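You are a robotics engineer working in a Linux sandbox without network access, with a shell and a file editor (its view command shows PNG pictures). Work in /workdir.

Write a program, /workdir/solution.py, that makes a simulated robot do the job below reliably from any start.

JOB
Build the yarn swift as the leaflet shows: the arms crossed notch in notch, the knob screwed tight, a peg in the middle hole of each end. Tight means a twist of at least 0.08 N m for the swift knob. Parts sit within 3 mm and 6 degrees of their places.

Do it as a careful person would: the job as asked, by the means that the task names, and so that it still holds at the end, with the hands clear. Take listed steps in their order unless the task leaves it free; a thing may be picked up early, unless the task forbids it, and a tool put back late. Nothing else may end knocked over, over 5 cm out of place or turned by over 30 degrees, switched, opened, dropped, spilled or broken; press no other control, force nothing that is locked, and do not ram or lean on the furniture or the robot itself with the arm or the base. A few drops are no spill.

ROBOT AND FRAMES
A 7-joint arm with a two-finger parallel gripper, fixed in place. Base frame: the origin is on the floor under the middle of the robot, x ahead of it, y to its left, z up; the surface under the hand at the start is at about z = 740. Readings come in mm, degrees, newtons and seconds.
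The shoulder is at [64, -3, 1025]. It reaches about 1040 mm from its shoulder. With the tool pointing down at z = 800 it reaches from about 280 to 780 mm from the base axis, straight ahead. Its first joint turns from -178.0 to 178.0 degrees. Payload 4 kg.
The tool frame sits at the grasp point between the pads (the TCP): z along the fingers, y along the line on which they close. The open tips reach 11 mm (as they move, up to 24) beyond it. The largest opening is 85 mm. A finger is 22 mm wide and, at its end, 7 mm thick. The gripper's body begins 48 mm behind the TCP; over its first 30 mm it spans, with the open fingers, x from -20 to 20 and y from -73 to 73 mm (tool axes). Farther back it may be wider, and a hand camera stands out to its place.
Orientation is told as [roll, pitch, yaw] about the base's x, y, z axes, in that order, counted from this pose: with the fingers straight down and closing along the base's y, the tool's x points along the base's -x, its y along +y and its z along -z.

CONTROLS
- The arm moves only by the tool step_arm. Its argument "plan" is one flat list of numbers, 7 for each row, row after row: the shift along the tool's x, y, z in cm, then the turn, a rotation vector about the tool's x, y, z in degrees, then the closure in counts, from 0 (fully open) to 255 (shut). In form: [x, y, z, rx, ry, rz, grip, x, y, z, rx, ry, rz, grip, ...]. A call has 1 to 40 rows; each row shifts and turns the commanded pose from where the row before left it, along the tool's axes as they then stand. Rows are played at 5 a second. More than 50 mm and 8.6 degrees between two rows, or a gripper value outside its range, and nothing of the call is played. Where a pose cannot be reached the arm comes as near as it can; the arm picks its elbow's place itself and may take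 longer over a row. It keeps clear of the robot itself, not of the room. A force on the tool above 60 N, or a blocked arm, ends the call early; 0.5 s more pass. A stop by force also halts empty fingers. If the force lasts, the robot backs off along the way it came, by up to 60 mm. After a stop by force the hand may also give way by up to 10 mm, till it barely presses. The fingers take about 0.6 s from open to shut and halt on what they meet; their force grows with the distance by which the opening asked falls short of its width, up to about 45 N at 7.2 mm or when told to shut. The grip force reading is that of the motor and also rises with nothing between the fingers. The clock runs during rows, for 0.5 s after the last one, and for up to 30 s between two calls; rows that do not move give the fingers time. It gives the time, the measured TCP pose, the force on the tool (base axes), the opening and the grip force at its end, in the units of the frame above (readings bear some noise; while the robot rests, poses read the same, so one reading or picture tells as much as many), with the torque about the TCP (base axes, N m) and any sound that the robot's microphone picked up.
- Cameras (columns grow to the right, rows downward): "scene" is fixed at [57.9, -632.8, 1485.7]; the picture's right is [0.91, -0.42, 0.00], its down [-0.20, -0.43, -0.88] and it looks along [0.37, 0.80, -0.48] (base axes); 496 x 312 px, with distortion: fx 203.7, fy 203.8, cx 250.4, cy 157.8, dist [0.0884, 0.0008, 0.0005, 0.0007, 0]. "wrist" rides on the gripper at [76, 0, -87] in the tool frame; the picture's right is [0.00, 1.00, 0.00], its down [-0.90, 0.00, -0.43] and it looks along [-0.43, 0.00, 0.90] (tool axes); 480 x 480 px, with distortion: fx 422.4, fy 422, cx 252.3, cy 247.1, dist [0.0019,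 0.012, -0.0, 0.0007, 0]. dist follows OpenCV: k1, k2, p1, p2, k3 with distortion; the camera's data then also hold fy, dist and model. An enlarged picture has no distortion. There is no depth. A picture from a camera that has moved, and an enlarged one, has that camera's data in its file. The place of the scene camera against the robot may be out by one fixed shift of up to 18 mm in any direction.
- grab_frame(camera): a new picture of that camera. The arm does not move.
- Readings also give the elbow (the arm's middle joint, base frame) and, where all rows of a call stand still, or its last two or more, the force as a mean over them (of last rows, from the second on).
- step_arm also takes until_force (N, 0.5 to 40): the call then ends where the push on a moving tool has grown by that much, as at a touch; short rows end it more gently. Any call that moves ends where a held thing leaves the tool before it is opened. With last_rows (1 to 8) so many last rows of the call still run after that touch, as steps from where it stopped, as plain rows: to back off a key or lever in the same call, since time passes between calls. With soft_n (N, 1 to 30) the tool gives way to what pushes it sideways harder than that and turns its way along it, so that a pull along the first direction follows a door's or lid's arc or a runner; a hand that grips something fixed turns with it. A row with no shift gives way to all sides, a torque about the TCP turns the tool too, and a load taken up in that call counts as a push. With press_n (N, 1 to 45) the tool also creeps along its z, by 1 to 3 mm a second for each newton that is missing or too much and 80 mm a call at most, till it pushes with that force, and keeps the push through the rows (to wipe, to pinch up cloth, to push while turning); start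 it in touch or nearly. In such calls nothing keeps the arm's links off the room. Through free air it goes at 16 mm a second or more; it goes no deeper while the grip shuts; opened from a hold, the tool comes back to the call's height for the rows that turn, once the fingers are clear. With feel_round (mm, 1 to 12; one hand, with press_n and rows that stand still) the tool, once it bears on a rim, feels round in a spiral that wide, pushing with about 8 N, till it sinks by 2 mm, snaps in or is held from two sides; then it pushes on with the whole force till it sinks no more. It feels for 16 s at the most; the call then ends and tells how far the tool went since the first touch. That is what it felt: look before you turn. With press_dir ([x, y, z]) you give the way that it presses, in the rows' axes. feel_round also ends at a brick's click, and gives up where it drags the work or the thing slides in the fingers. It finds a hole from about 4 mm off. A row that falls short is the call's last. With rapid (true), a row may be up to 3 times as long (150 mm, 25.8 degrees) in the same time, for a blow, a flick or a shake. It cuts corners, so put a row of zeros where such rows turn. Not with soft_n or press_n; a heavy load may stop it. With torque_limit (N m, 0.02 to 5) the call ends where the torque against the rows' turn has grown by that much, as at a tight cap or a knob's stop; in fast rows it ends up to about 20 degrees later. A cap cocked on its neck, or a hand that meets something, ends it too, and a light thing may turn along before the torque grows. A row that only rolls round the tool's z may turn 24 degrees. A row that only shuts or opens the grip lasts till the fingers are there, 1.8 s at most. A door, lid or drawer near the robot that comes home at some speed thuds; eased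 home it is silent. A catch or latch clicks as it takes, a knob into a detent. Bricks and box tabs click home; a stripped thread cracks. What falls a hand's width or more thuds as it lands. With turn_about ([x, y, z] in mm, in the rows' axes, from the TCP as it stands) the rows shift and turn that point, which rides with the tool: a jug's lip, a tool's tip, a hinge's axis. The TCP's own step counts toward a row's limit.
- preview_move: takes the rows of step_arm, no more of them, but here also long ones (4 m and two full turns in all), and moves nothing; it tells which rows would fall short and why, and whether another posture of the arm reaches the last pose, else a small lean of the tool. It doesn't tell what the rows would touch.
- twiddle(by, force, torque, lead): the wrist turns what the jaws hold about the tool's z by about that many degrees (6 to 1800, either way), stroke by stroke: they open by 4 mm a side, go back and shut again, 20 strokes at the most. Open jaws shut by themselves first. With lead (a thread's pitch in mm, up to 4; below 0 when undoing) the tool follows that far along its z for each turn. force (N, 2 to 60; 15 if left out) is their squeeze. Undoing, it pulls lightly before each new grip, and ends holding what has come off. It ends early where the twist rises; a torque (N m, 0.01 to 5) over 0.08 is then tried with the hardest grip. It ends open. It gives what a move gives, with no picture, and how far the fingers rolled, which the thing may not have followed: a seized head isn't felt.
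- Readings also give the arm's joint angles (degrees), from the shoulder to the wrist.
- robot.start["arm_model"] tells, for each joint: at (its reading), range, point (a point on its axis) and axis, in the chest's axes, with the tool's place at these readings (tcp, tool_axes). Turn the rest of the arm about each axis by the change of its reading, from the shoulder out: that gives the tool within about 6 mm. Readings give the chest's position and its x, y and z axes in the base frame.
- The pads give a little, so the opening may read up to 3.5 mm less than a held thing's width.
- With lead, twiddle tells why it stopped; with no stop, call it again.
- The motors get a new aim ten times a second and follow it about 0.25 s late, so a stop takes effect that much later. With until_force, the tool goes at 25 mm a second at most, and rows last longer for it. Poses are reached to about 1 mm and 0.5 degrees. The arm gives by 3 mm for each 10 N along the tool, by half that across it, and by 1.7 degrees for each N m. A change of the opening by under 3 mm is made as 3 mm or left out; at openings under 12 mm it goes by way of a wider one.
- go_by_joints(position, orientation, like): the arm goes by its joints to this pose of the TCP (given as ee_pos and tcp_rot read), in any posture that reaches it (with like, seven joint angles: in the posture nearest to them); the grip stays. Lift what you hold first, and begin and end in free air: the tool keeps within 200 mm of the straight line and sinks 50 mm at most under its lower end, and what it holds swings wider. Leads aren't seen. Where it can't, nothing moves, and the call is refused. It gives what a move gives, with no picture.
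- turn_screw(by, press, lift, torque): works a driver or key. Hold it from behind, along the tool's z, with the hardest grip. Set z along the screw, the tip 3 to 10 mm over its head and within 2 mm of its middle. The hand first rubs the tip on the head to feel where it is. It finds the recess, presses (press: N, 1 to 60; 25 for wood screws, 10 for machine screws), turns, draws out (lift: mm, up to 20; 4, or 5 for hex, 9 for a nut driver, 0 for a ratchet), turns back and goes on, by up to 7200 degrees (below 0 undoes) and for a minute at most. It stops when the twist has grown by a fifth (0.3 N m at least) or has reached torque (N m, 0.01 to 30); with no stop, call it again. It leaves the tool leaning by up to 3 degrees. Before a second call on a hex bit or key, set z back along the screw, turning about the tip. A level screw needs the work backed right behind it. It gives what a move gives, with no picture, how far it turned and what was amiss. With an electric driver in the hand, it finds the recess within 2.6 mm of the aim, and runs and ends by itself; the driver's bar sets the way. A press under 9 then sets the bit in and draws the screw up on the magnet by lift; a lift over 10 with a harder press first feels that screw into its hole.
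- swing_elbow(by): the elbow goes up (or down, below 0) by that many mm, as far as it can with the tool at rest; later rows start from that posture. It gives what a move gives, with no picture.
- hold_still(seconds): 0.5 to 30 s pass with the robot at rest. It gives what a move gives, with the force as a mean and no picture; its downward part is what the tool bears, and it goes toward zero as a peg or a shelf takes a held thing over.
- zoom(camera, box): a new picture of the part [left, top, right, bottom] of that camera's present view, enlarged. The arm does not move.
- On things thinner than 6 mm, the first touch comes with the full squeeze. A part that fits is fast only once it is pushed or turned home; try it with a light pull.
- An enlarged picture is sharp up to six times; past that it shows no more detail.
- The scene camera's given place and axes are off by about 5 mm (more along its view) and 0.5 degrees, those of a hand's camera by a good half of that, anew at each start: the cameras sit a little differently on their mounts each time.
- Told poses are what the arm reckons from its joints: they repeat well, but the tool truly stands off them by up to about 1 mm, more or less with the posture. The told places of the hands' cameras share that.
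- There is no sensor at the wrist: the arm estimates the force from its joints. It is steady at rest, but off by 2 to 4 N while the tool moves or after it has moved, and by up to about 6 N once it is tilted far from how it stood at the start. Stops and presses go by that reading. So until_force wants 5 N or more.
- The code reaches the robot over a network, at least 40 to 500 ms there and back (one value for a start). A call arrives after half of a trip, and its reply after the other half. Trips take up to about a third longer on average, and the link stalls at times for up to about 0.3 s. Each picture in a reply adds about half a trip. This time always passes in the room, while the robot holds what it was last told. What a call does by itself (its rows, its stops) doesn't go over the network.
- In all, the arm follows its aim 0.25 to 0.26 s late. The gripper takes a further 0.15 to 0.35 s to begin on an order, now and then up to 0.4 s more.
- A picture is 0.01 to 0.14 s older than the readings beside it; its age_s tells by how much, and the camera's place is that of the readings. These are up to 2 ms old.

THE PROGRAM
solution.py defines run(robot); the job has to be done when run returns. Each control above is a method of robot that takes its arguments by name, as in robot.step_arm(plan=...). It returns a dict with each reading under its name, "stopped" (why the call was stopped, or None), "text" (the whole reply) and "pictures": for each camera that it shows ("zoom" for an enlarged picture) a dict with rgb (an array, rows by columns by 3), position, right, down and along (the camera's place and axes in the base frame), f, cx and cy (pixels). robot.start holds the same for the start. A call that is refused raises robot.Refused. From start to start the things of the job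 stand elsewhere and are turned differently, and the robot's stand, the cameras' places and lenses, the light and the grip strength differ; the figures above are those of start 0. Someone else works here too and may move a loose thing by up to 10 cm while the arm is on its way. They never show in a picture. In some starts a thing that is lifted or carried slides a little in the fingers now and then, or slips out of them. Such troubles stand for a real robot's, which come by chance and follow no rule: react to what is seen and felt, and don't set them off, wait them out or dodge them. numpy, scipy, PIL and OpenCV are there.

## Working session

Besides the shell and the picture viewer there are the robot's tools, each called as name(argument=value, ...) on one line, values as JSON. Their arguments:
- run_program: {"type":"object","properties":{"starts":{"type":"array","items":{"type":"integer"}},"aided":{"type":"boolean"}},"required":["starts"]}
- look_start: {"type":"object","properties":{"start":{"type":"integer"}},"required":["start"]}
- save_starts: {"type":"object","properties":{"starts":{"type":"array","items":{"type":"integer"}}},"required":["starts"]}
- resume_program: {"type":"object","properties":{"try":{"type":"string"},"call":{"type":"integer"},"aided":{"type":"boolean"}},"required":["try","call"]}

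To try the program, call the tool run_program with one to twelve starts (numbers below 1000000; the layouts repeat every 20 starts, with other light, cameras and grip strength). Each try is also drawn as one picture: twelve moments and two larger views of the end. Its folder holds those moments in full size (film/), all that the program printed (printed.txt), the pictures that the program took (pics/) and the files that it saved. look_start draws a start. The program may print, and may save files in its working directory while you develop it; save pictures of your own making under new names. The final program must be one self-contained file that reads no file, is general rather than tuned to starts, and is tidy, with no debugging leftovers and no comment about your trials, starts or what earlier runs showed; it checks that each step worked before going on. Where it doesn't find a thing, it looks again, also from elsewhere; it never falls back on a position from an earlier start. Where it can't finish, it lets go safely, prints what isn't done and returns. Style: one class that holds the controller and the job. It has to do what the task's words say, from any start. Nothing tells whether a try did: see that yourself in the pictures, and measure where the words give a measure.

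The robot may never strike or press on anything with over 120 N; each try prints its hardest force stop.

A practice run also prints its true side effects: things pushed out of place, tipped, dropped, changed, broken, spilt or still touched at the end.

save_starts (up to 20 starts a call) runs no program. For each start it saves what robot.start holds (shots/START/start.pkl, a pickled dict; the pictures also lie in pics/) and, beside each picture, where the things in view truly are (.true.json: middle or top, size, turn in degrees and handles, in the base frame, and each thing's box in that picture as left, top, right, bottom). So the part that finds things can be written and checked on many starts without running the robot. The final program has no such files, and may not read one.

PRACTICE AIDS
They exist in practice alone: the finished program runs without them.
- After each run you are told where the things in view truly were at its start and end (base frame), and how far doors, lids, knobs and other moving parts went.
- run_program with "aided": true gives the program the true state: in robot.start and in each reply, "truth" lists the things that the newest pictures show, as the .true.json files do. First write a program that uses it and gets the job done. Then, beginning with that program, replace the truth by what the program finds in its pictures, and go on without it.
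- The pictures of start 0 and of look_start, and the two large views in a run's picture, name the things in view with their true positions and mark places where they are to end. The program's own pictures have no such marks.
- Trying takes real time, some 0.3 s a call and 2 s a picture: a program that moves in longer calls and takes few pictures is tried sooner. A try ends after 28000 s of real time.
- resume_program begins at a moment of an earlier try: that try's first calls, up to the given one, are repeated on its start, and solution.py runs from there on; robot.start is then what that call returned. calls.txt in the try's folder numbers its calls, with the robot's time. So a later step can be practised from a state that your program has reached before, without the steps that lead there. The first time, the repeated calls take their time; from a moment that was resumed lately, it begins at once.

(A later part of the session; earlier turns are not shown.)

View /workdir/runs/036_start3/film.png

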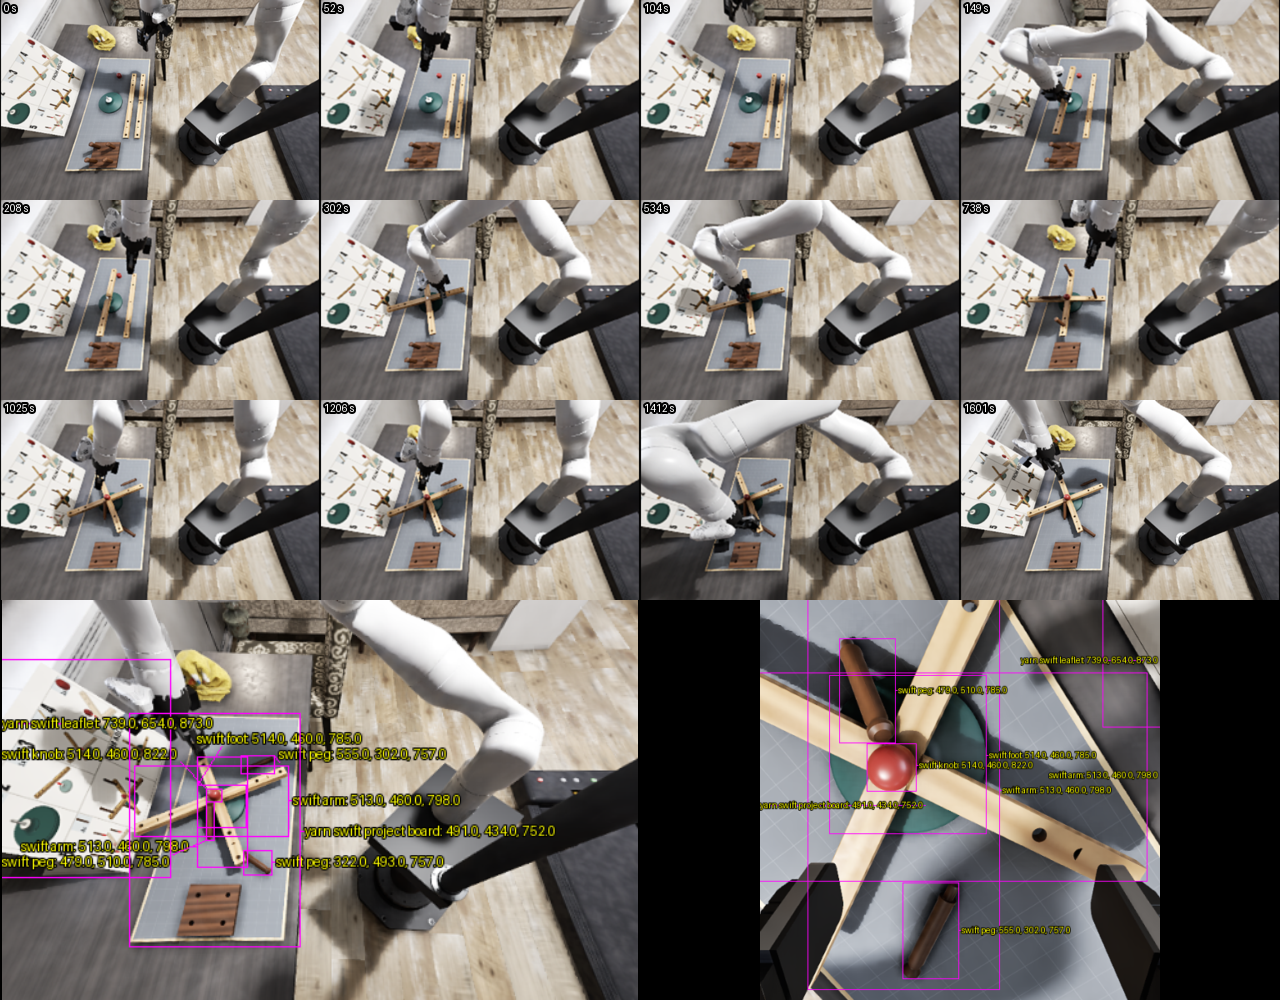

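```bash
cd /workdir && awk '$1>=698 && $1<=783' runs/036_start3/log.txt | cut -c1-170 | grep -v "rough.* 1 0\.[0-3]" | head -75
```

```text
 699.4    sight_hole upper arm 1 3
 699.4     LOOK 109 <451.2 323.9 864.5|-90.1 24.9 0.4> 
 699.4     LOOK 110 <451.2 323.9 864.5|-90.1 24.9 0.4> 95
 699.4     check_hold .
 699.4       in hand [-29.29  -0.22  59.41] [ 25.49   0.22 -51.32] sc 0.84 w 16.3 err [ 0.3 -0.3  0.3] tilt 1 yaw -90.0
 699.4      PEG rel r 0.50 t -0.18 z -8.91 mouth z -0.17 sc 0.94 [0, 0]
 701.6     = True
 701.6   release
 705.4    LOOK 111 <451.6 322.3 930.9|-89.6 26.3 0.4> 
 705.4     = .
 705.4   refit first peg . . 4
 705.4     = True sc 0.88 n 136 [452.22 322.68 793.32] ax [-0.07  0.37 57.3 ] h -44.8 err [ 0.2 -1.   0.3] tilt 0 yaw -89.0
 705.4  turn_cross -17.5267327471348
 710.0   feel_to <479.2 382.3 815.4|-115.1 0.0 0.0>
 713.8     = True [-0.48  0.15 -0.67  0.31  0.19 -0.06] F [0.0, -1.2, -0.1]
 722.5   LOOK 112 <455.9 398.3 886.0|-134.0 0.1 0.1> 
 722.5    = True
 722.5  look_round
 727.5   LOOK 113 <378.9 555.4 1051.4|-119.9 25.0 -0.1> 
 730.5   LOOK 114 <493.8 439.8 1050.8|-134.7 25.0 -0.1> 
 733.4   LOOK 115 <611.1 326.6 1050.6|-149.3 24.9 -0.2> 
 733.4   find first peg
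 737.7    LOOK 116 <401.0 324.7 1101.5|-136.9 25.1 0.1> 
 737.7    rough first peg 1 0.48 0.39 0.38 0.37 [317.44 528.99 815.47] ax [-33.9   38.09 -26.14] h -46.1
 737.7    rough first peg 1 0.40 0.31 0.30 0.23 [310.15 552.61 774.49] ax [33.38 46.53  2.02] h 53.5
 737.7    rough first peg 1 0.53 0.47 0.45 0.45 [567.07 450.55 758.48] ax [11.31 56.15 -1.4 ] h -101.0
 737.7    rough first peg 1 0.45 0.44 0.43 0.42 [601.86 538.42 759.43] ax [-55.16 -15.38  -2.04] h 15.9
 737.7    rough first peg 1 0.64 [406.69 346.34 750.93] ax [ 2.37  1.7  57.23] h -0.1
 737.7    rough first peg 1 0.86 [412.4  347.63 790.42] ax [ 0.46  1.1  57.29] h -13.7
 737.7    rough first peg 1 0.72 0.64 [410.22 348.43 855.92] ax [ -2.75   3.99 -57.09] h -13.7
 737.7    confirm first peg .
 743.0     LOOK 117 <391.4 329.3 1054.0|-135.4 24.9 0.1> 170
 747.1     LOOK 118 <395.3 409.4 1046.2|-75.4 0.1 0.0> 170
 747.1     rough first peg 2 0.60 [413.83 349.22 793.64] ax [-0.23  0.21 57.3 ] h -13.6
 747.1     rough first peg 2 0.60 0.39 [413.82 349.22 793.65] ax [-0.23  0.21 57.3 ] h -13.4
 747.1      = True sc 0.60 n 257 [413.83 349.22 793.64] ax [-0.23  0.21 57.3 ] h -13.6 err [ 0.6 -0.6  0.6] tilt 0 yaw -107.0
 747.1   find third peg
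 751.8    LOOK 119 <539.1 505.3 1088.1|-133.5 36.8 0.0> 
 751.8    rough third peg 1 0.81 0.79 0.75 0.68 [601.96 550.73 803.9 ] ax [-33.66 -40.34 -22.86] h 51.9
 751.8    rough third peg 1 0.63 0.62 0.61 0.55 [597.76 554.25 800.02] ax [-36.08 -38.39 -22.54] h 45.3
 751.8    rough third peg 1 0.42 0.40 0.39 0.38 [574.4  453.61 751.86] ax [ 3.01 50.45 27.01] h 87.1
 751.8    rough third peg 1 0.41 [516.15 458.04 749.78] ax [ 0.15 -1.75 57.27] h -0.0
 751.8    rough third peg 1 0.61 [540.84 516.41 750.11] ax [-2.16 -1.5  57.24] h -0.0
 751.8    rough third peg 1 0.43 [753.45 509.76 746.88] ax [ 8.03  3.94 56.6 ] h -0.3
 751.8    rough third peg 1 0.52 [417.64 550.51 750.3 ] ax [ 0.52  1.94 57.26] h -0.0
 751.8    rough third peg 1 0.43 [611.74 568.62 792.45] ax [ 2.17  4.79 57.06] h -13.6
 751.8    rough third peg 1 0.51 0.47 [613.83 573.11 740.94] ax [-1.34 -2.63 57.22] h -13.6
 751.8    confirm third peg .
 757.3     LOOK 120 <550.5 494.1 994.7|-134.9 25.1 0.1> 170
 760.9     LOOK 121 <577.1 489.9 995.2|-75.0 23.8 -0.3> 170
 760.9     rough third peg 2 0.64 0.61 0.55 0.47 [536.34 475.27 772.46] ax [36.94 42.9   8.84] h 54.3
 760.9     rough third peg 2 0.63 0.59 [536.32 475.17 772.66] ax [37.01 43.04  7.83] h 54.8
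 760.9      = True sc 0.63 n 300 [536.34 475.27 772.46] ax [36.94 42.9   8.84] h 54.3 err [ -5.1  -6.8 -34.5] tilt 90 yaw -41.0
 760.9   find upper arm
 765.5    LOOK 122 <495.8 440.6 1101.3|-134.7 24.9 0.0> 
 765.5    rough upper arm 1 0.73 0.67 0.66 0.65 [601.02 558.94 762.41] ax [ 41.92 -39.04   1.37] h 47.0
 765.5    rough upper arm 1 0.70 0.36 0.36 0.36 [394.31 745.43 762.  ] ax [40.16 40.87  0.44] h 135.5
 765.5    rough upper arm 1 0.65 0.62 0.30 0.29 [519.86 456.31 762.66] ax [ 42.03 -38.94   0.19] h 47.2
 765.5    rough upper arm 1 0.78 0.78 0.25 0.21 [515.66 459.46 798.87] ax [ 0.13  0.87 57.29] h 47.1
 765.5    rough upper arm 1 0.77 [515.65 459.47 798.88] ax [ -0.18  -0.84 -57.29] h -132.9
 765.5    confirm upper arm .
 778.9     LOOK 123 <495.1 439.7 1010.5|-134.7 24.9 0.0> 
 782.7     LOOK 124 <508.9 478.1 1011.7|-75.0 12.3 -0.1> 
 782.7     rough upper arm 2 0.74 0.74 0.74 0.21 [515.   458.8  798.35] ax [ 0.29 -0.63 57.3 ] h 47.2
 782.7     rough upper arm 2 0.76 0.76 0.75 0.74 [519.82 458.41 793.83] ax [-41.97  38.94   2.36] h 47.1
 782.7      = True sc 0.76 n 68 [519.82 458.41 793.83] ax [-41.97  38.94   2.36] h 47.1 err [ 4.8 -0.6 -4.2] tilt 0 yaw 139.0
 782.7  fit_arm upper arm
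 782.7   take upper arm .
 782.7    grasp upper arm .
 782.7     plan upper arm .
 782.7      = False
 782.7    park upper arm
 782.7     grasp upper arm .
 782.7      plan upper arm .
 782.7        = .
```

```bash
cd /workdir && grep -E "^ *[0-9.]+ +(fit_|!!|look_round|find |park|uncover|turn_cross|put_down|take)" runs/036_start8/log.txt | cut -c1-150 | head -40; grep -B12 "does not sit" runs/036_start8/log.txt | cut -c1-190 | head -16
```

```text
   7.5   find foot
  24.9   find lower arm .
  39.0   find upper arm .
  97.0   find knob .
 113.8  fit_arm lower arm
 113.8   take lower arm .
 178.4  fit_arm upper arm
 178.4   take upper arm .
 234.3  !! fit_arm RuntimeError('the upper arm does not sit on the stud') 
 242.6  look_round upper arm
 253.5   find upper arm
 277.5  fit_arm upper arm
 277.5   take upper arm .
 323.3  fit_knob
 323.3   take knob .
 571.0  fit_peg lower arm -1
 571.0   take third peg .
 660.6  fit_peg lower arm 1
 660.6   take first peg .
 714.6  fit_peg upper arm -1
 714.6   take fourth peg .
 776.3  fit_peg upper arm 1
 776.3   take second peg .
 845.2  look_round
 861.9   find third peg
1015.1  fit_peg lower arm -1
1015.1   take third peg .
1069.5  look_round
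 219.8   feel_to <458.7 331.1 827.2|-134.4 0.3 0.3> 1.5 6
 223.1    STOP stopped in row 11: the force on the tool changed by as much as was asked None [458.7, 330.5, 837.0] [-0.6, 1.3, -1.1] 
 225.7     = True [-0.66  0.32 -0.5  -0.07  0.05 -0.05] F [-0.5, 0.5, 0.6]
 225.7   feel_to <458.7 331.1 815.5|-134.4 0.3 0.3> 1.5 6
 227.7    STOP stopped in row 5: the force on the tool changed by as much as was asked None [458.0, 331.3, 824.9] [-1.3, 1.7, 0.9] 
 229.1    STOP stopped in row 3: the force on the tool changed by as much as was asked None [458.3, 331.3, 825.3] [-1.1, 2.6, 1.3] 
 229.1     = False [-0.36  0.22  9.8  -0.14  0.4  -0.05] F [-1.1, 2.6, 1.3]
 229.1   release
 234.3    LOOK 28 <458.0 332.4 895.2|-134.4 -0.1 0.1> 
 234.3     = .
 234.3   refit upper arm . . 3 .
 234.3     = True sc 0.84 n 96 [481.05 354.31 806.65] ax [  0.03   0.35 -57.3 ] h -134.2 err [1.  0.3 0.7] tilt 174 yaw 46.0
 234.3  !! fit_arm RuntimeError('the upper arm does not sit on the stud') 
```

```bash
cd /workdir && wc -l src/*.py && cat src/a_geometry.py
```

```text
  315 src/a_geometry.py
  260 src/b_vision.py
   63 src/c_arm.py
  970 src/d_job.py
 1608 total
"""Build the yarn swift: lower arm, upper arm, knob, then a peg in each middle hole.

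Lengths are in mm and angles in degrees. A pose is a 4 x 4 matrix. Parts are found by fitting the outlines of
their models to the pictures of the wrist camera, which is first calibrated on the parts themselves.
"""
from copy import copy
from itertools import combinations, product
from types import SimpleNamespace

import cv2
import numpy as np
from numpy.linalg import inv, norm
from scipy.ndimage import gaussian_filter1d
from scipy.optimize import least_squares
from scipy.spatial.transform import Rotation

X, Y, Z = np.eye(3)
FLAT = np.array([1.0, 1.0, 0.0])

# The bench. The board's frame lies under the foot, with x along the arms and y towards the leaflet.
TABLE, BOARD_THICKNESS = 740.0, 9.0
BOARD_EDGES = np.array([[-340.0, -205.0], [340.0, 135.0]])
BLOCK_SIZE, BLOCK_HEIGHT, PEG_SPACINGS = np.array([110.0, 120.0]), 15.0, (60.0, 70.0)
LEAFLET_DISTANCE, LEAFLET_SLOPE = 212.0, 0.27

# An arm: origin in its middle, x along it, the notch towards +z. Boxes are (low corner, high corner).
ARM_LENGTH, ARM_WIDTH, ARM_HEIGHT, NOTCH = 400.0, 26.0, 18.0, 27.0
ARM_BOXES = np.array([[[-200, -13, -9], [-NOTCH / 2, 13, 9]],
                      [[-NOTCH / 2, -13, -9], [NOTCH / 2, 13, 0]],
                      [[NOTCH / 2, -13, -9], [200, 13, 9]]])
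OPEN_HOLES, MIDDLE_HOLE = (-185.0, -115.0, 115.0, 185.0), 150.0
HOLE_RADIUS, BORE_RADIUS = 5.4, 4.5

# Turned parts: (radius, height) from the bottom of the axis to its top.
PROFILES = {
    "foot": np.array([(0, 0), (65, 0), (65, 10), (26, 22), (17, 36), (16, 40), (4, 40), (3.2, 72), (0, 72)]),
    "knob": np.array([(0, 0), (13, 0), (14.8, 1.8), (14.8, 18), (14, 21), (11, 24), (5, 26), (0, 26)]),
    "peg": np.array([(0, 0), (3.5, 0), (4.9, 2), (4.9, 14), (8.5, 14), (8.5, 17), (8, 20), (8, 88), (6.5, 92),
                     (6.5, 94), (9, 97), (9, 101), (6, 104), (0, 104)]),
}
WASHER_RADIUS, WASHER_TOP, STUD_TOP = 16.0, 40.0, 72.0
PIN_LENGTH, PEG_LENGTH = 14.0, 104.0
KNOB_HEIGHT, KNOB_SEAT, THREAD_PITCH = 26.0, 60.0, 1.25

ARMS = ("lower arm", "upper arm")
PEGS = ("first peg", "second peg", "third peg", "fourth peg")
HOLES = list(product(ARMS, (1, -1)))

# The openings with which the hand comes down on a part, and the heights along a turned part at which it may grip.
OPENINGS, TIGHT_OPENINGS = {"arm": 48.0, "knob": 50.0, "peg": 38.0}, {"arm": 31.0, "knob": 35.0, "peg": 24.0}
GRIP_HEIGHTS = {"knob": (13.0,), "peg": (66.0, 78.0, 45.0)}
WIDE_OPEN, HOVER = 85.0, 70.0
# How far the hand may lean on a part that it fits, so that the camera sees the part's place.
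WORKING_LEANS = {"arm": (-22, 22), "knob": (-2, 2), "peg": (10, 47)}
KNOB_TORQUE, SKEW_LIMIT = 0.18, 3.0
# A peg is aimed a little towards the stud, where rubbing tips the cross least; a hole that sinks by more is rubbed.
PEG_INSET, TIP_LIMIT = 0.1, 1.5

# How each part's colour stands out, as weights on log red, green and blue.
TINTS = {"arm": (1, 0, -1), "foot": (-1, 1, 0), "knob": (0.5, -1, 0.5), "peg": (1, -0.8, -0.2)}
# What marks an edge: weights on the step in the part's colour, in brightness and in anything.
RIMS = {"arm": (1, 0, 0.3), "foot": (1, 0, 0.3), "knob": (1, 0, 0.5), "peg": (0.5, 0, 0.7)}
HOLE, BRIGHTER, CREASE = (0.3, 1, 0.2), (0, 1, 0), (0, 0, 1)
# The share of its outline that a picture must bear out for a part to be taken as there, or as worth a closer look.
GOOD_FIT, FAIR_FIT = 0.58, 0.35


# ---------------------------------------------------------------- poses

def unit(vectors):
    return vectors / np.maximum(norm(vectors, axis=-1, keepdims=True), 1e-9)


def turn(rotation_vector):
    return Rotation.from_rotvec(rotation_vector, degrees=True).as_matrix()


def turn_of(axes):
    return Rotation.from_matrix(axes).as_rotvec(degrees=True)


def kind_of(name):
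    return name.split()[-1]


def pose_of(position=(0, 0, 0), axes=np.eye(3)):
    pose = np.eye(4)
    pose[:3, :3], pose[:3, 3] = axes, position
    return pose


def place(pose, points):
    return np.asarray(points, float) @ pose[:3, :3].T + pose[:3, 3]


def shifted(pose, shift):
    return pose_of(pose[:3, 3] + shift, pose[:3, :3])


def nudged(pose, step):
    """The pose shifted by step[:3] and turned about its own origin by step[3:], both in the outer axes."""
    return pose_of(pose[:3, 3] + step[:3], turn(step[3:]) @ pose[:3, :3])


def difference(pose, reference):
    """The step that nudges the reference onto the pose."""
    return np.r_[pose[:3, 3] - reference[:3, 3], turn_of(pose[:3, :3] @ reference[:3, :3].T)]


def wrap(angle):
    return (angle + 180) % 360 - 180


def heading(vector):
    return np.degrees(np.arctan2(vector[1], vector[0]))


def direction(angle):
    return turn(Z * angle) @ X


def angle_between(a, b):
    return np.degrees(np.arctan2(norm(np.cross(a, b)), a @ b))


def swing(a, b):
    """The least turn that takes direction a to direction b."""
    return turn(unit(np.cross(a, b) + 1e-8 * X) * angle_between(a, b))


def tool_axes(yaw, lean=0.0, roll=0.0):
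    """Tool axes; a positive lean swings the fingers towards the camera's side."""
    return Rotation.from_euler("ZXY", [yaw, roll, lean], degrees=True).as_matrix() @ np.diag([-1, 1, -1])


def tool_angles(axes):
    yaw, roll, lean = Rotation.from_matrix(axes @ np.diag([-1, 1, -1])).as_euler("ZXY", degrees=True)
    return np.array([yaw, lean, roll])


# ---------------------------------------------------------------- solids

def fingertip_reach(opening):
    """How far the tips stand beyond the TCP; the fingers swing on 57 mm links."""
    return 24 - 57 + np.sqrt(57 ** 2 - (opening / 2 - 5) ** 2)


def hand_boxes(opening):
    """Fingers, links, body and camera in the tool frame."""
    half, tip = opening / 2, fingertip_reach(opening)
    finger = np.array([[[-11, half, tip - 38], [11, half + 8, tip]],
                       [[-8, half + 6, tip - 55], [8, half + 15, tip - 13]],
                       [[-14, half + 3, tip - 58], [14, half + 24, tip - 34]],
                       [[-20, half / 2 + 12, -80], [20, half / 2 + 52, tip - 50]]])
    other = np.sort(finger * [1, -1, 1], axis=1)
    body = [[[-20, -45, -80], [20, 45, -48]], [[-42, -48, -310], [42, 48, -78]]]
    camera = [[[40, -35, -130], [102, 35, -86]]]
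    return np.concatenate([finger, other, body, camera])


def box_corners(boxes):
    return np.array([corner for box in boxes for corner in product(*box.T)], float)


def box_distance(boxes, points):
    """Signed distance of points from a set of boxes."""
    out = np.abs(points[..., None, :] - boxes.mean(axis=1)) - np.ptp(boxes, axis=1) / 2
    return (norm(np.maximum(out, 0), axis=-1) + np.minimum(out.max(axis=-1), 0)).min(axis=-1)


def distance(kind, points):
    """Signed distance, roughly, of points in a part's frame from that part."""
    if kind == "arm":
        return box_distance(ARM_BOXES, points)
    radii, heights = PROFILES[kind][1:-1].T
    sideways = norm(points[..., :2], axis=-1) - np.interp(points[..., 2], heights, radii)
    return np.maximum(sideways, np.abs(points[..., 2] - heights[-1] / 2) - heights[-1] / 2)


def spaced(start, end, step):
    """Evenly spaced points between two points, the ends left out."""
    count = max(1, round(norm(np.subtract(end, start)) / step))
    return start + (np.arange(count)[:, None] + 0.5) / count * np.subtract(end, start)


def ring(count):
    angles = 2 * np.pi * (np.arange(count) + 0.5) / count
    return np.c_[np.cos(angles), np.sin(angles), np.zeros(count)]


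def box_points(boxes, step):
    return np.array([point for low, high in boxes for point in product(
        *[np.linspace(a, b, 2 + int((b - a) / step)) for a, b in zip(low, high)])])


def surface(kind):
    """Points that cover a part, in its frame."""
    if kind == "arm":
        return box_points(ARM_BOXES, 8)
    profile = PROFILES[kind]
    steps = np.concatenate([profile[1:-1]] + [spaced(a, b, 7) for a, b in zip(profile, profile[1:])])
    return np.concatenate([ring(8 + int(radius)) * radius + Z * height for radius, height in steps])


SURFACES = {kind: surface(kind) for kind in TINTS}
MIDDLES = {kind: (points.min(axis=0) + points.max(axis=0)) / 2 * Z for kind, points in SURFACES.items()}


def resting(kind, axes, point):
    """A part in this turn, with its middle over a point and its lowest place at the point's height."""
    depth = ((SURFACES[kind] - MIDDLES[kind]) @ axes[2]).min()
    return pose_of(point - Z * depth - axes @ MIDDLES[kind], axes)


def tilt_of(pose):
    return angle_between(pose[:3, 2], Z)


def lookalikes(kind, pose):
    """A pose, and the others in which the part has much the same outline."""
    middle = pose_of(MIDDLES[kind])
    angles = {"foot": (0,), "arm": (0, 180, 90, 270)}.get(kind, (0, 180))
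    return [pose @ middle @ pose_of(axes=turn(X * angle)) @ inv(middle) for angle in angles]


def levelled(kind, pose, ground):
    """The nearest pose in which a part rests on level ground of this height."""
    axis = pose[:3, 2]
    axes = swing(axis, Z * np.sign(axis[2]) if abs(axis[2]) > 0.7 else axis * FLAT) @ pose[:3, :3]
    if kind == "arm":
        axes = swing(axes[:, 0], axes[:, 0] * FLAT) @ axes
    return resting(kind, axes, place(pose, MIDDLES[kind]) * FLAT + Z * ground)


def gap_of(kind, pose, other_kind, other):
    """Roughly how far apart two parts are."""
    return distance(kind, place(inv(pose) @ other, SURFACES[other_kind])).min()


# ---------------------------------------------------------------- outlines

def edge_set(points, tangents, outwards, mark, weight=1.0):
    """Rows of point, tangent, outward direction, edge mark and weight."""
    columns = np.broadcast_arrays(points, tangents, outwards, np.array(mark))
    return np.c_[np.hstack(columns), np.full(len(points), weight)]


def circle_edges(centre, radius, count, mark, outward=1):
    spokes = ring(count)
    return edge_set(centre + radius * spokes, np.cross(Z, spokes), outward * spokes, mark)


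def arm_outline(eye):
    """The edges of an arm that show from a viewpoint in its frame."""
    edges = []
    for index, box in enumerate(ARM_BOXES):
        for along, first, second in ((0, 1, 2), (1, 0, 2), (2, 0, 1)):
            if index == 1 and along != 0:
                continue
            for i, j in product((0, 1), repeat=2):
                ends = box.copy()
                ends[:, first], ends[:, second] = box[i, first], box[j, second]
                normals = np.eye(3)[[first, second]] * [[2 * i - 1], [2 * j - 1]]
                facing = normals @ (eye - ends[0])
                if facing[0] * facing[1] < 0:
                    points = spaced(ends[0], ends[1], 6 if along == 0 else 3)
                    in_notch = along != 0 and abs(ends[0, 0]) < NOTCH
                    if in_notch and ends[:, 2].min() < 0:
                        continue
                    edges.append(edge_set(points, np.eye(3)[along], normals.sum(axis=0),
                                          CREASE if in_notch else RIMS["arm"], 0.5 if facing.max() > -facing.min() else 0.15))
    if abs(eye[2]) > 0.3 * abs(eye[1]) + ARM_HEIGHT:
        face = np.sign(eye[2]) * ARM_HEIGHT / 2
        edges += [circle_edges(np.array([s, 0, face]), HOLE_RADIUS, 24, HOLE, -1) for s in OPEN_HOLES]
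        edges.append(circle_edges(Z * min(face, 0), BORE_RADIUS, 24, HOLE, -1))
    return np.concatenate(edges)


def turned_outline(kind, eye):
    """The silhouette of a turned part, and its sharpest creases, from a viewpoint in its frame."""
    profile = PROFILES[kind]
    slopes = unit(np.diff(profile, axis=0))
    normals = np.c_[slopes[:, 1], -slopes[:, 0]]
    edges = [circle_edges(Z * (WASHER_TOP - 0.5), WASHER_RADIUS, 100, BRIGHTER)] if kind == "foot" else []
    for k in range(1, len(profile) - 1):
        (radius, height), before, after = profile[k], normals[k - 1], normals[k]
        if before[0] * after[1] - before[1] * after[0] <= 0:
            continue
        spokes = ring(int(24 + 2 * radius))
        points = radius * spokes + Z * height
        faces = [spokes * normal[0] + Z * normal[1] for normal in (before, after)]
        front = [((eye - points) * face).sum(axis=1) > 0 for face in faces]
        parts = points, np.cross(Z, spokes), faces[0] + faces[1]
        if k == len(profile) - 2 and kind != "knob" and front[1].all():
            edges.append(edge_set(*parts, CREASE))
        elif kind != "foot" or radius == profile[:, 0].max():
            edges.append(edge_set(*parts, RIMS[kind], 0.3 if kind == "foot" else 1)[front[0] != front[1]])
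    for start, end, slope, normal in zip(profile, profile[1:], slopes, normals):
        if normal[0] < 0.1 or kind == "foot" or norm(eye[:2]) < 1:
            continue
        cosine = (start[0] - normal[1] / normal[0] * (eye[2] - start[1])) / norm(eye[:2])
        if abs(cosine) < 1:
            steps = spaced(start, end, 2.5)
            for side in (-1, 1):
                spoke = direction(heading(eye) + side * np.degrees(np.arccos(cosine)))
                edges.append(edge_set(steps[:, :1] * spoke + steps[:, 1:] * Z, slope[0] * spoke + slope[1] * Z,
                                      normal[0] * spoke + normal[1] * Z, RIMS[kind]))
    return np.concatenate(edges)


def outline(kind, eye):
    """Edges as rows of edge_set, without those that the part itself hides."""
    edges = arm_outline(eye) if kind == "arm" else turned_outline(kind, eye)
    rays = edges[:, None, :3] + unit(eye - edges[:, None, :3]) * np.geomspace(2, 100, 20)[:, None]
    return edges[distance(kind, rays).min(axis=1) > -0.2]
```

```bash
cd /workdir && cat src/b_vision.py
```

```text
# ---------------------------------------------------------------- pictures

def told_mount(picture, tool):
    """The camera's pose in the tool frame, as the robot tells it."""
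    left, _, right = np.linalg.svd(np.array([picture["right"], picture["down"], picture["along"]]).T)
    return inv(tool) @ pose_of(picture["position"], left @ right)


def make_view(picture, tool, opening, mount):
    return SimpleNamespace(rgb=np.float32(picture["rgb"]), tool=tool, camera=tool @ mount, hand=hand_boxes(opening),
                           focal=np.array([picture["f"], picture.get("fy", picture["f"])]),
                           centre=np.array([picture["cx"], picture["cy"]]), dist=picture.get("dist", np.zeros(5)))


def project(view, points, camera=None):
    local = place(inv(view.camera if camera is None else camera), points)
    x, y = np.moveaxis(np.clip(local[..., :2] / np.maximum(local[..., 2:], 1), -2, 2), -1, 0)
    k1, k2, p1, p2, k3 = view.dist
    r2 = x * x + y * y
    bulge = 1 + r2 * (k1 + r2 * (k2 + r2 * k3))
    return view.centre + view.focal * np.stack([x * bulge + 2 * p1 * x * y + p2 * (r2 + 2 * x * x),
                                                y * bulge + 2 * p2 * x * y + p1 * (r2 + 2 * y * y)], axis=-1)


def sample(image, pixels):
    return cv2.remap(image, np.float32(pixels), None, cv2.INTER_CUBIC, borderMode=cv2.BORDER_REPLICATE)


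def in_picture(view, pixels, margin):
    return ((pixels >= margin) & (pixels <= np.array(view.rgb.shape[1::-1]) - 1 - margin)).all(axis=-1)


def box_round(view, point, width):
    """The square part of a picture that shows so many mm round a point."""
    size = np.array(view.rgb.shape[1::-1])
    half = np.clip(view.focal[0] * width / 2 / norm(point - view.camera[:3, 3]), size.min() / 12, size.min() / 2.5)
    middle = np.clip(project(view, point), half, size - half)
    return np.int32(np.r_[middle - half, middle + half]).tolist()


def behind_boxes(view, points, pose, boxes):
    """Which lines of sight to these points pass through one of the boxes."""
    eye, ends = place(inv(pose), view.camera[:3, 3]), place(inv(pose), points)
    ways = (ends - eye)[:, None]
    with np.errstate(divide="ignore", invalid="ignore"):
        first, second = (boxes[:, 0] - eye) / ways, (boxes[:, 1] - eye) / ways
    enter, leave = np.minimum(first, second).max(axis=-1), np.maximum(first, second).min(axis=-1)
    return ((enter < leave) & (enter > 0.05) & (enter < 1)).any(axis=1)


def hidden(view, points, others=()):
    """Which points lie behind the hand or behind other parts, given as (kind, pose)."""
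    behind = behind_boxes(view, points, view.tool, view.hand)
    for kind, pose in others:
        if kind == "arm":
            behind |= behind_boxes(view, points, pose, ARM_BOXES + [[-1], [1]] * FLAT)
            continue
        eye, ends = place(inv(pose), view.camera[:3, 3]), place(inv(pose), points)
        ways = unit(eye - ends)
        nearest = ((Z * PROFILES[kind][-1, 1] / 2 - ends) * ways).sum(axis=1)
        lengths = np.maximum(nearest[:, None] + np.linspace(-1, 1, 25) * PROFILES[kind].max() * 0.6, 3)
        behind |= distance(kind, ends[:, None] + ways[:, None] * lengths[..., None]).min(axis=1) < 1
    return behind


# ---------------------------------------------------------------- fitting outlines

def match_edges(view, kind, pose, reach, others=()):
    """Search across the part's expected outline, up to reach mm to each side, for its edges in the picture."""
    edges = outline(kind, place(inv(pose), view.camera[:3, 3]))
    points = place(pose, edges[:, :3])
    pixels = project(view, points)
    seen = in_picture(view, pixels, 4) & ~hidden(view, points, others)
    if seen.sum() < 6:
        return None
    edges, points, pixels = edges[seen], points[seen], pixels[seen]
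    along = unit(project(view, points + 0.1 * edges[:, 3:6] @ pose[:3, :3].T) - pixels)
    across = along[:, ::-1] * [1, -1]
    outward = project(view, points + 0.1 * edges[:, 6:9] @ pose[:3, :3].T) - pixels
    across *= np.where((outward * across).sum(axis=1, keepdims=True) < 0, -1, 1)
    scale = view.focal[0] / norm(points - view.camera[:3, 3], axis=1)
    span = max(2.5, reach * np.median(scale))
    blur = max(0.9, span / 7)
    offsets = np.arange(-round((span + 3 * blur) / blur * 2), round((span + 3 * blur) / blur * 2) + 1) * blur / 2
    line = pixels[:, None] + offsets[:, None] * across[:, None]
    colours = np.mean([sample(view.rgb, line + side * along[:, None]) for side in (-1.2, 0, 1.2)], axis=0)
    # Blur spreads bright over dark, except in linear light; so steps in brightness are placed there.
    gamma = 1 + 1.2 * edges[:, 10, None, None]
    colours = (np.maximum(colours, 0) + 15) ** gamma
    step = -7 * gaussian_filter1d(colours, 2, axis=1, order=1) / colours.mean(axis=1, keepdims=True) / gamma
    strength = (edges[:, 9:10] * (step @ TINTS[kind]) + edges[:, 10:11] * step.mean(axis=2)
                + edges[:, 11:12] * norm(step, axis=2) / np.sqrt(3))
    middle, low, high = strength[:, 1:-1], strength[:, :-2], strength[:, 2:]
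    peaks = np.where((middle >= low) & (middle > high), middle, 0) * np.maximum(
        0, 1 - (offsets[1:-1] / (1.3 * span)) ** 2)
    pick = np.arange(len(peaks)), peaks.argmax(axis=1)
    fraction = (high - low)[pick] / np.maximum(2 * (2 * middle - low - high)[pick], 1e-6)
    offset = offsets[1:-1][pick[1]] + np.clip(fraction, -1, 1) * blur / 2
    return SimpleNamespace(view=view, local=edges[:, :3], found=pixels + offset[:, None] * across, across=across,
                           scale=scale, weight=edges[:, 12], clarity=np.clip((peaks[pick] - 0.03) / 0.12, 0, 1))


def misfit(match, pose, camera=None):
    """How far, in mm, the matched edges lie from those of the part in this pose."""
    error = project(match.view, place(pose, match.local), camera) - match.found
    return (error * match.across).sum(axis=1) / match.scale


def fit(views, kind, guess, spread, reach, others=(), axes=np.eye(3), start=None):
    """Fit a part to pictures. The spread is that of the guess: shifts and turns along the given axes.

    Gives the pose, the share of the outline in view that the pictures bear out, and the amount in view.
    """
    prior = np.kron(np.eye(2), axes.T) / np.array(spread, float)[:, None]
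    pose = guess if start is None else start
    reaches = [reach * 0.6 ** k for k in range(8) if reach * 0.6 ** k > 1.0] + [1.0, 0.8]
    for reach in reaches:
        matches = [match for match in (match_edges(view, kind, pose, reach, others) for view in views) if match]
        if not matches:
            return SimpleNamespace(pose=guess, score=0.0, amount=0.0, matches=[])
        errors = np.concatenate([misfit(match, pose) for match in matches])
        slopes = np.array([np.concatenate([misfit(match, nudged(pose, 0.05 * step)) for match in matches]) - errors
                           for step in np.eye(6)]).T / 0.05
        pixel = np.concatenate([1 / match.scale for match in matches])
        weight = np.concatenate([match.weight for match in matches])
        clarity = np.concatenate([match.clarity for match in matches])
        noise = np.maximum(0.25 * reach, 0.6 * pixel)
        step, offset = np.zeros(6), difference(pose, guess)
        for softness in (3, 2, 1.4, 1, 1, 1):
            trust = weight * clarity / (1 + ((errors + slopes @ step) / (softness * noise)) ** 2) ** 2 / (2 * noise) ** 2
            step = -np.linalg.solve(slopes.T @ (trust[:, None] * slopes) + prior.T @ prior,
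                                    slopes.T @ (trust * errors) + prior.T @ prior @ offset)
        pose = nudged(pose, step)
    agreement = clarity * np.exp(-((errors + slopes @ step) / np.maximum(0.6, 1.6 * pixel)) ** 2)
    return SimpleNamespace(pose=pose, score=weight @ agreement / weight.sum(), amount=weight.sum(), matches=matches)



def calibrate(sightings, mount, floor):
    """The camera's pose in the tool frame and the height of the board, from level parts seen in several turns of the hand.

    Each sighting is (number of the part, its pose, matched edges).
    """
    numbers = sorted({number for number, _, _ in sightings})
    poses = {number: pose for number, pose, _ in sightings}

    def errors(values):
        moved = {number: nudged(poses[number], [x, y, values[6], 0, 0, spin])
                 for number, (x, y, spin) in zip(numbers, values[7:].reshape(-1, 3))}
        misfits = [misfit(match, moved[number], match.view.tool @ nudged(mount, values[:6]))
                   * np.sqrt(match.weight) * match.clarity for number, _, match in sightings]
        return np.concatenate(misfits)

    def residuals(values):
        soft = 0.3 * np.arcsinh(errors(values) / 0.3)
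        level = floor + values[6] - TABLE - BOARD_THICKNESS
        return np.r_[soft, values[:3] / 3, values[3:6] / 0.4, level / 1.0, values[7:] / 30]

    values = least_squares(residuals, np.zeros(7 + 3 * len(numbers)), max_nfev=20).x
    return nudged(mount, values[:6]), floor + values[6]


# ---------------------------------------------------------------- searching whole pictures

def overhead(view, centre, size, step, angle=0.0, others=()):
    """The picture as a map of the level plane through centre: log colours, where they are seen, and the places."""
    ticks = np.arange(-size / 2, size / 2, step)
    grid = centre + ticks[None, :, None] * direction(angle) + ticks[:, None, None] * direction(angle + 90)
    pixels = project(view, grid)
    coarse = grid[::4, ::4]
    covered = hidden(view, coarse.reshape(-1, 3), others).reshape(coarse.shape[:2])
    covered = cv2.resize(cv2.dilate(np.uint8(covered), np.ones((3, 3))), grid.shape[:2], interpolation=cv2.INTER_NEAREST)
    colours = np.log(np.maximum(sample(cv2.GaussianBlur(view.rgb, (0, 0), 0.7), pixels), 0) + 15)
    return colours, np.float32(in_picture(view, pixels, 2) & (covered == 0)), grid


def local_mean(field, seen, mask):
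    """The mean of the seen part of a field under a mask, at each place; nan where too little is seen."""
    kernel = np.float32(mask / mask.sum())
    share = cv2.filter2D(seen, -1, kernel, borderType=cv2.BORDER_CONSTANT)
    total = cv2.filter2D(np.float32(field * seen), -1, kernel, borderType=cv2.BORDER_CONSTANT)
    return np.where(share > 0.6, total / np.maximum(share, 0.6), np.nan)


def peaks(scores, least, count, apart):
    """The highest places of a map, at least so many cells apart, as indices."""
    scores, found = np.nan_to_num(scores, nan=-1.0), []
    while len(found) < count and scores.max() >= least:
        row, column = np.unravel_index(scores.argmax(), scores.shape)
        found.append((row, column))
        scores[max(0, row - apart):row + apart + 1, max(0, column - apart):column + apart + 1] = -1
    return found


def gaze_point(view, height):
    origin, along = view.camera[:3, 3], view.camera[:3, 2]
    return origin + along * (height - origin[2]) / along[2]


def field_of(view, height):
    """The middle and width of what a picture shows of a level plane."""
    centre = gaze_point(view, height)
    return centre, 1.5 * norm(centre - view.camera[:3, 3])


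def find_blobs(view, kind, height, radius, least, others=()):
    """Middles of round patches of a part's colour."""
    step = radius / 10
    colours, seen, grid = overhead(view, *field_of(view, height), step, others=others)
    field = colours @ TINTS[kind]
    ranges = np.hypot(*np.mgrid[-16:17, -16:17])
    scores = local_mean(field, seen, ranges < 9) - local_mean(field, seen, (ranges > 12) & (ranges < 16))
    return [grid[peak] for peak in peaks(scores, least, 3, 20)]


def find_bars(view, kind, height, length, width, least, others=()):
    """Middles and headings of straight bars of a part's colour, the clearest first."""
    step = width / 8
    colours, seen, grid = overhead(view, *field_of(view, height), step, others=others)
    layers = np.float32(np.dstack([np.clip(colours @ TINTS[kind] - np.median((colours @ TINTS[kind])[seen > 0]),
                                           -0.1, 0.5) * seen, seen]))
    cells, size = round(length / step), len(grid)
    found = []
    for angle in np.arange(0, 180, np.degrees(0.5 * width / length)):
        warp = cv2.getRotationMatrix2D((size / 2, size / 2), angle, 1)
        turned = cv2.warpAffine(layers, warp, (size, size))

        def mean(long, wide, down=0, right=0):
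            sums = np.roll(cv2.blur(turned, (long, wide), borderType=cv2.BORDER_CONSTANT), (down, right), (0, 1))
            return np.where(sums[..., 1] > 0.5, sums[..., 0] / np.maximum(sums[..., 1], 0.5), np.nan)

        ends = np.fmax(mean(5, 7, right=cells // 2 + 4), mean(5, 7, right=-cells // 2 - 4))
        scores = mean(cells, 7) - np.fmax(mean(cells, 3, 7), mean(cells, 3, -7)) - 0.15 * np.nan_to_num(ends)
        for row, column in peaks(scores, least, 5, 8):
            x, y = cv2.invertAffineTransform(warp) @ [column, row, 1]
            found.append((scores[row, column], grid[0, 0] + step * np.array([x, y, 0]), angle))
    bars = []
    for _, middle, angle in sorted(found, key=lambda bar: -bar[0]):
        if all(abs((middle - other) @ direction(way + 90)) > width or abs((middle - other) @ direction(way)) > length
               or abs(wrap(2 * (angle - way))) > 40 for other, way in bars):
            bars.append((middle, angle))
    return bars[:4]


def find_heads(views, centre, size):
    """Places where the round heads of standing pegs show in all the views; centre is at the height of their tops."""
    step = 0.6
    rows, columns = np.mgrid[-20:21, -20:21] * step
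    doubled = 2 * np.arctan2(rows, columns)
    scores = []
    for view, (radius, depth) in product(views, ((6, 0), (9, 4))):
        colours, seen, grid = overhead(view, centre - Z * depth, size, step)
        gx, gy = (cv2.Sobel(cv2.GaussianBlur(colours, (0, 0), 1), -1, *order, scale=1 / 8) for order in ((1, 0), (0, 1)))
        limit = seen / ((gx * gx + gy * gy).sum(axis=2) + 0.03 ** 2)
        band = np.exp(-((np.hypot(rows, columns) - radius) / 0.8) ** 2)
        scores.append(sum(cv2.filter2D(np.float32(field.sum(axis=2) * limit), -1, band * wave / band.sum())
                          for field, wave in ((gx * gx - gy * gy, np.cos(doubled)), (2 * gx * gy, np.sin(doubled)))))
    return [grid[peak] * FLAT + Z * centre[2] for peak in peaks(np.mean(scores, axis=0), 0.15, 6, 30)]
```

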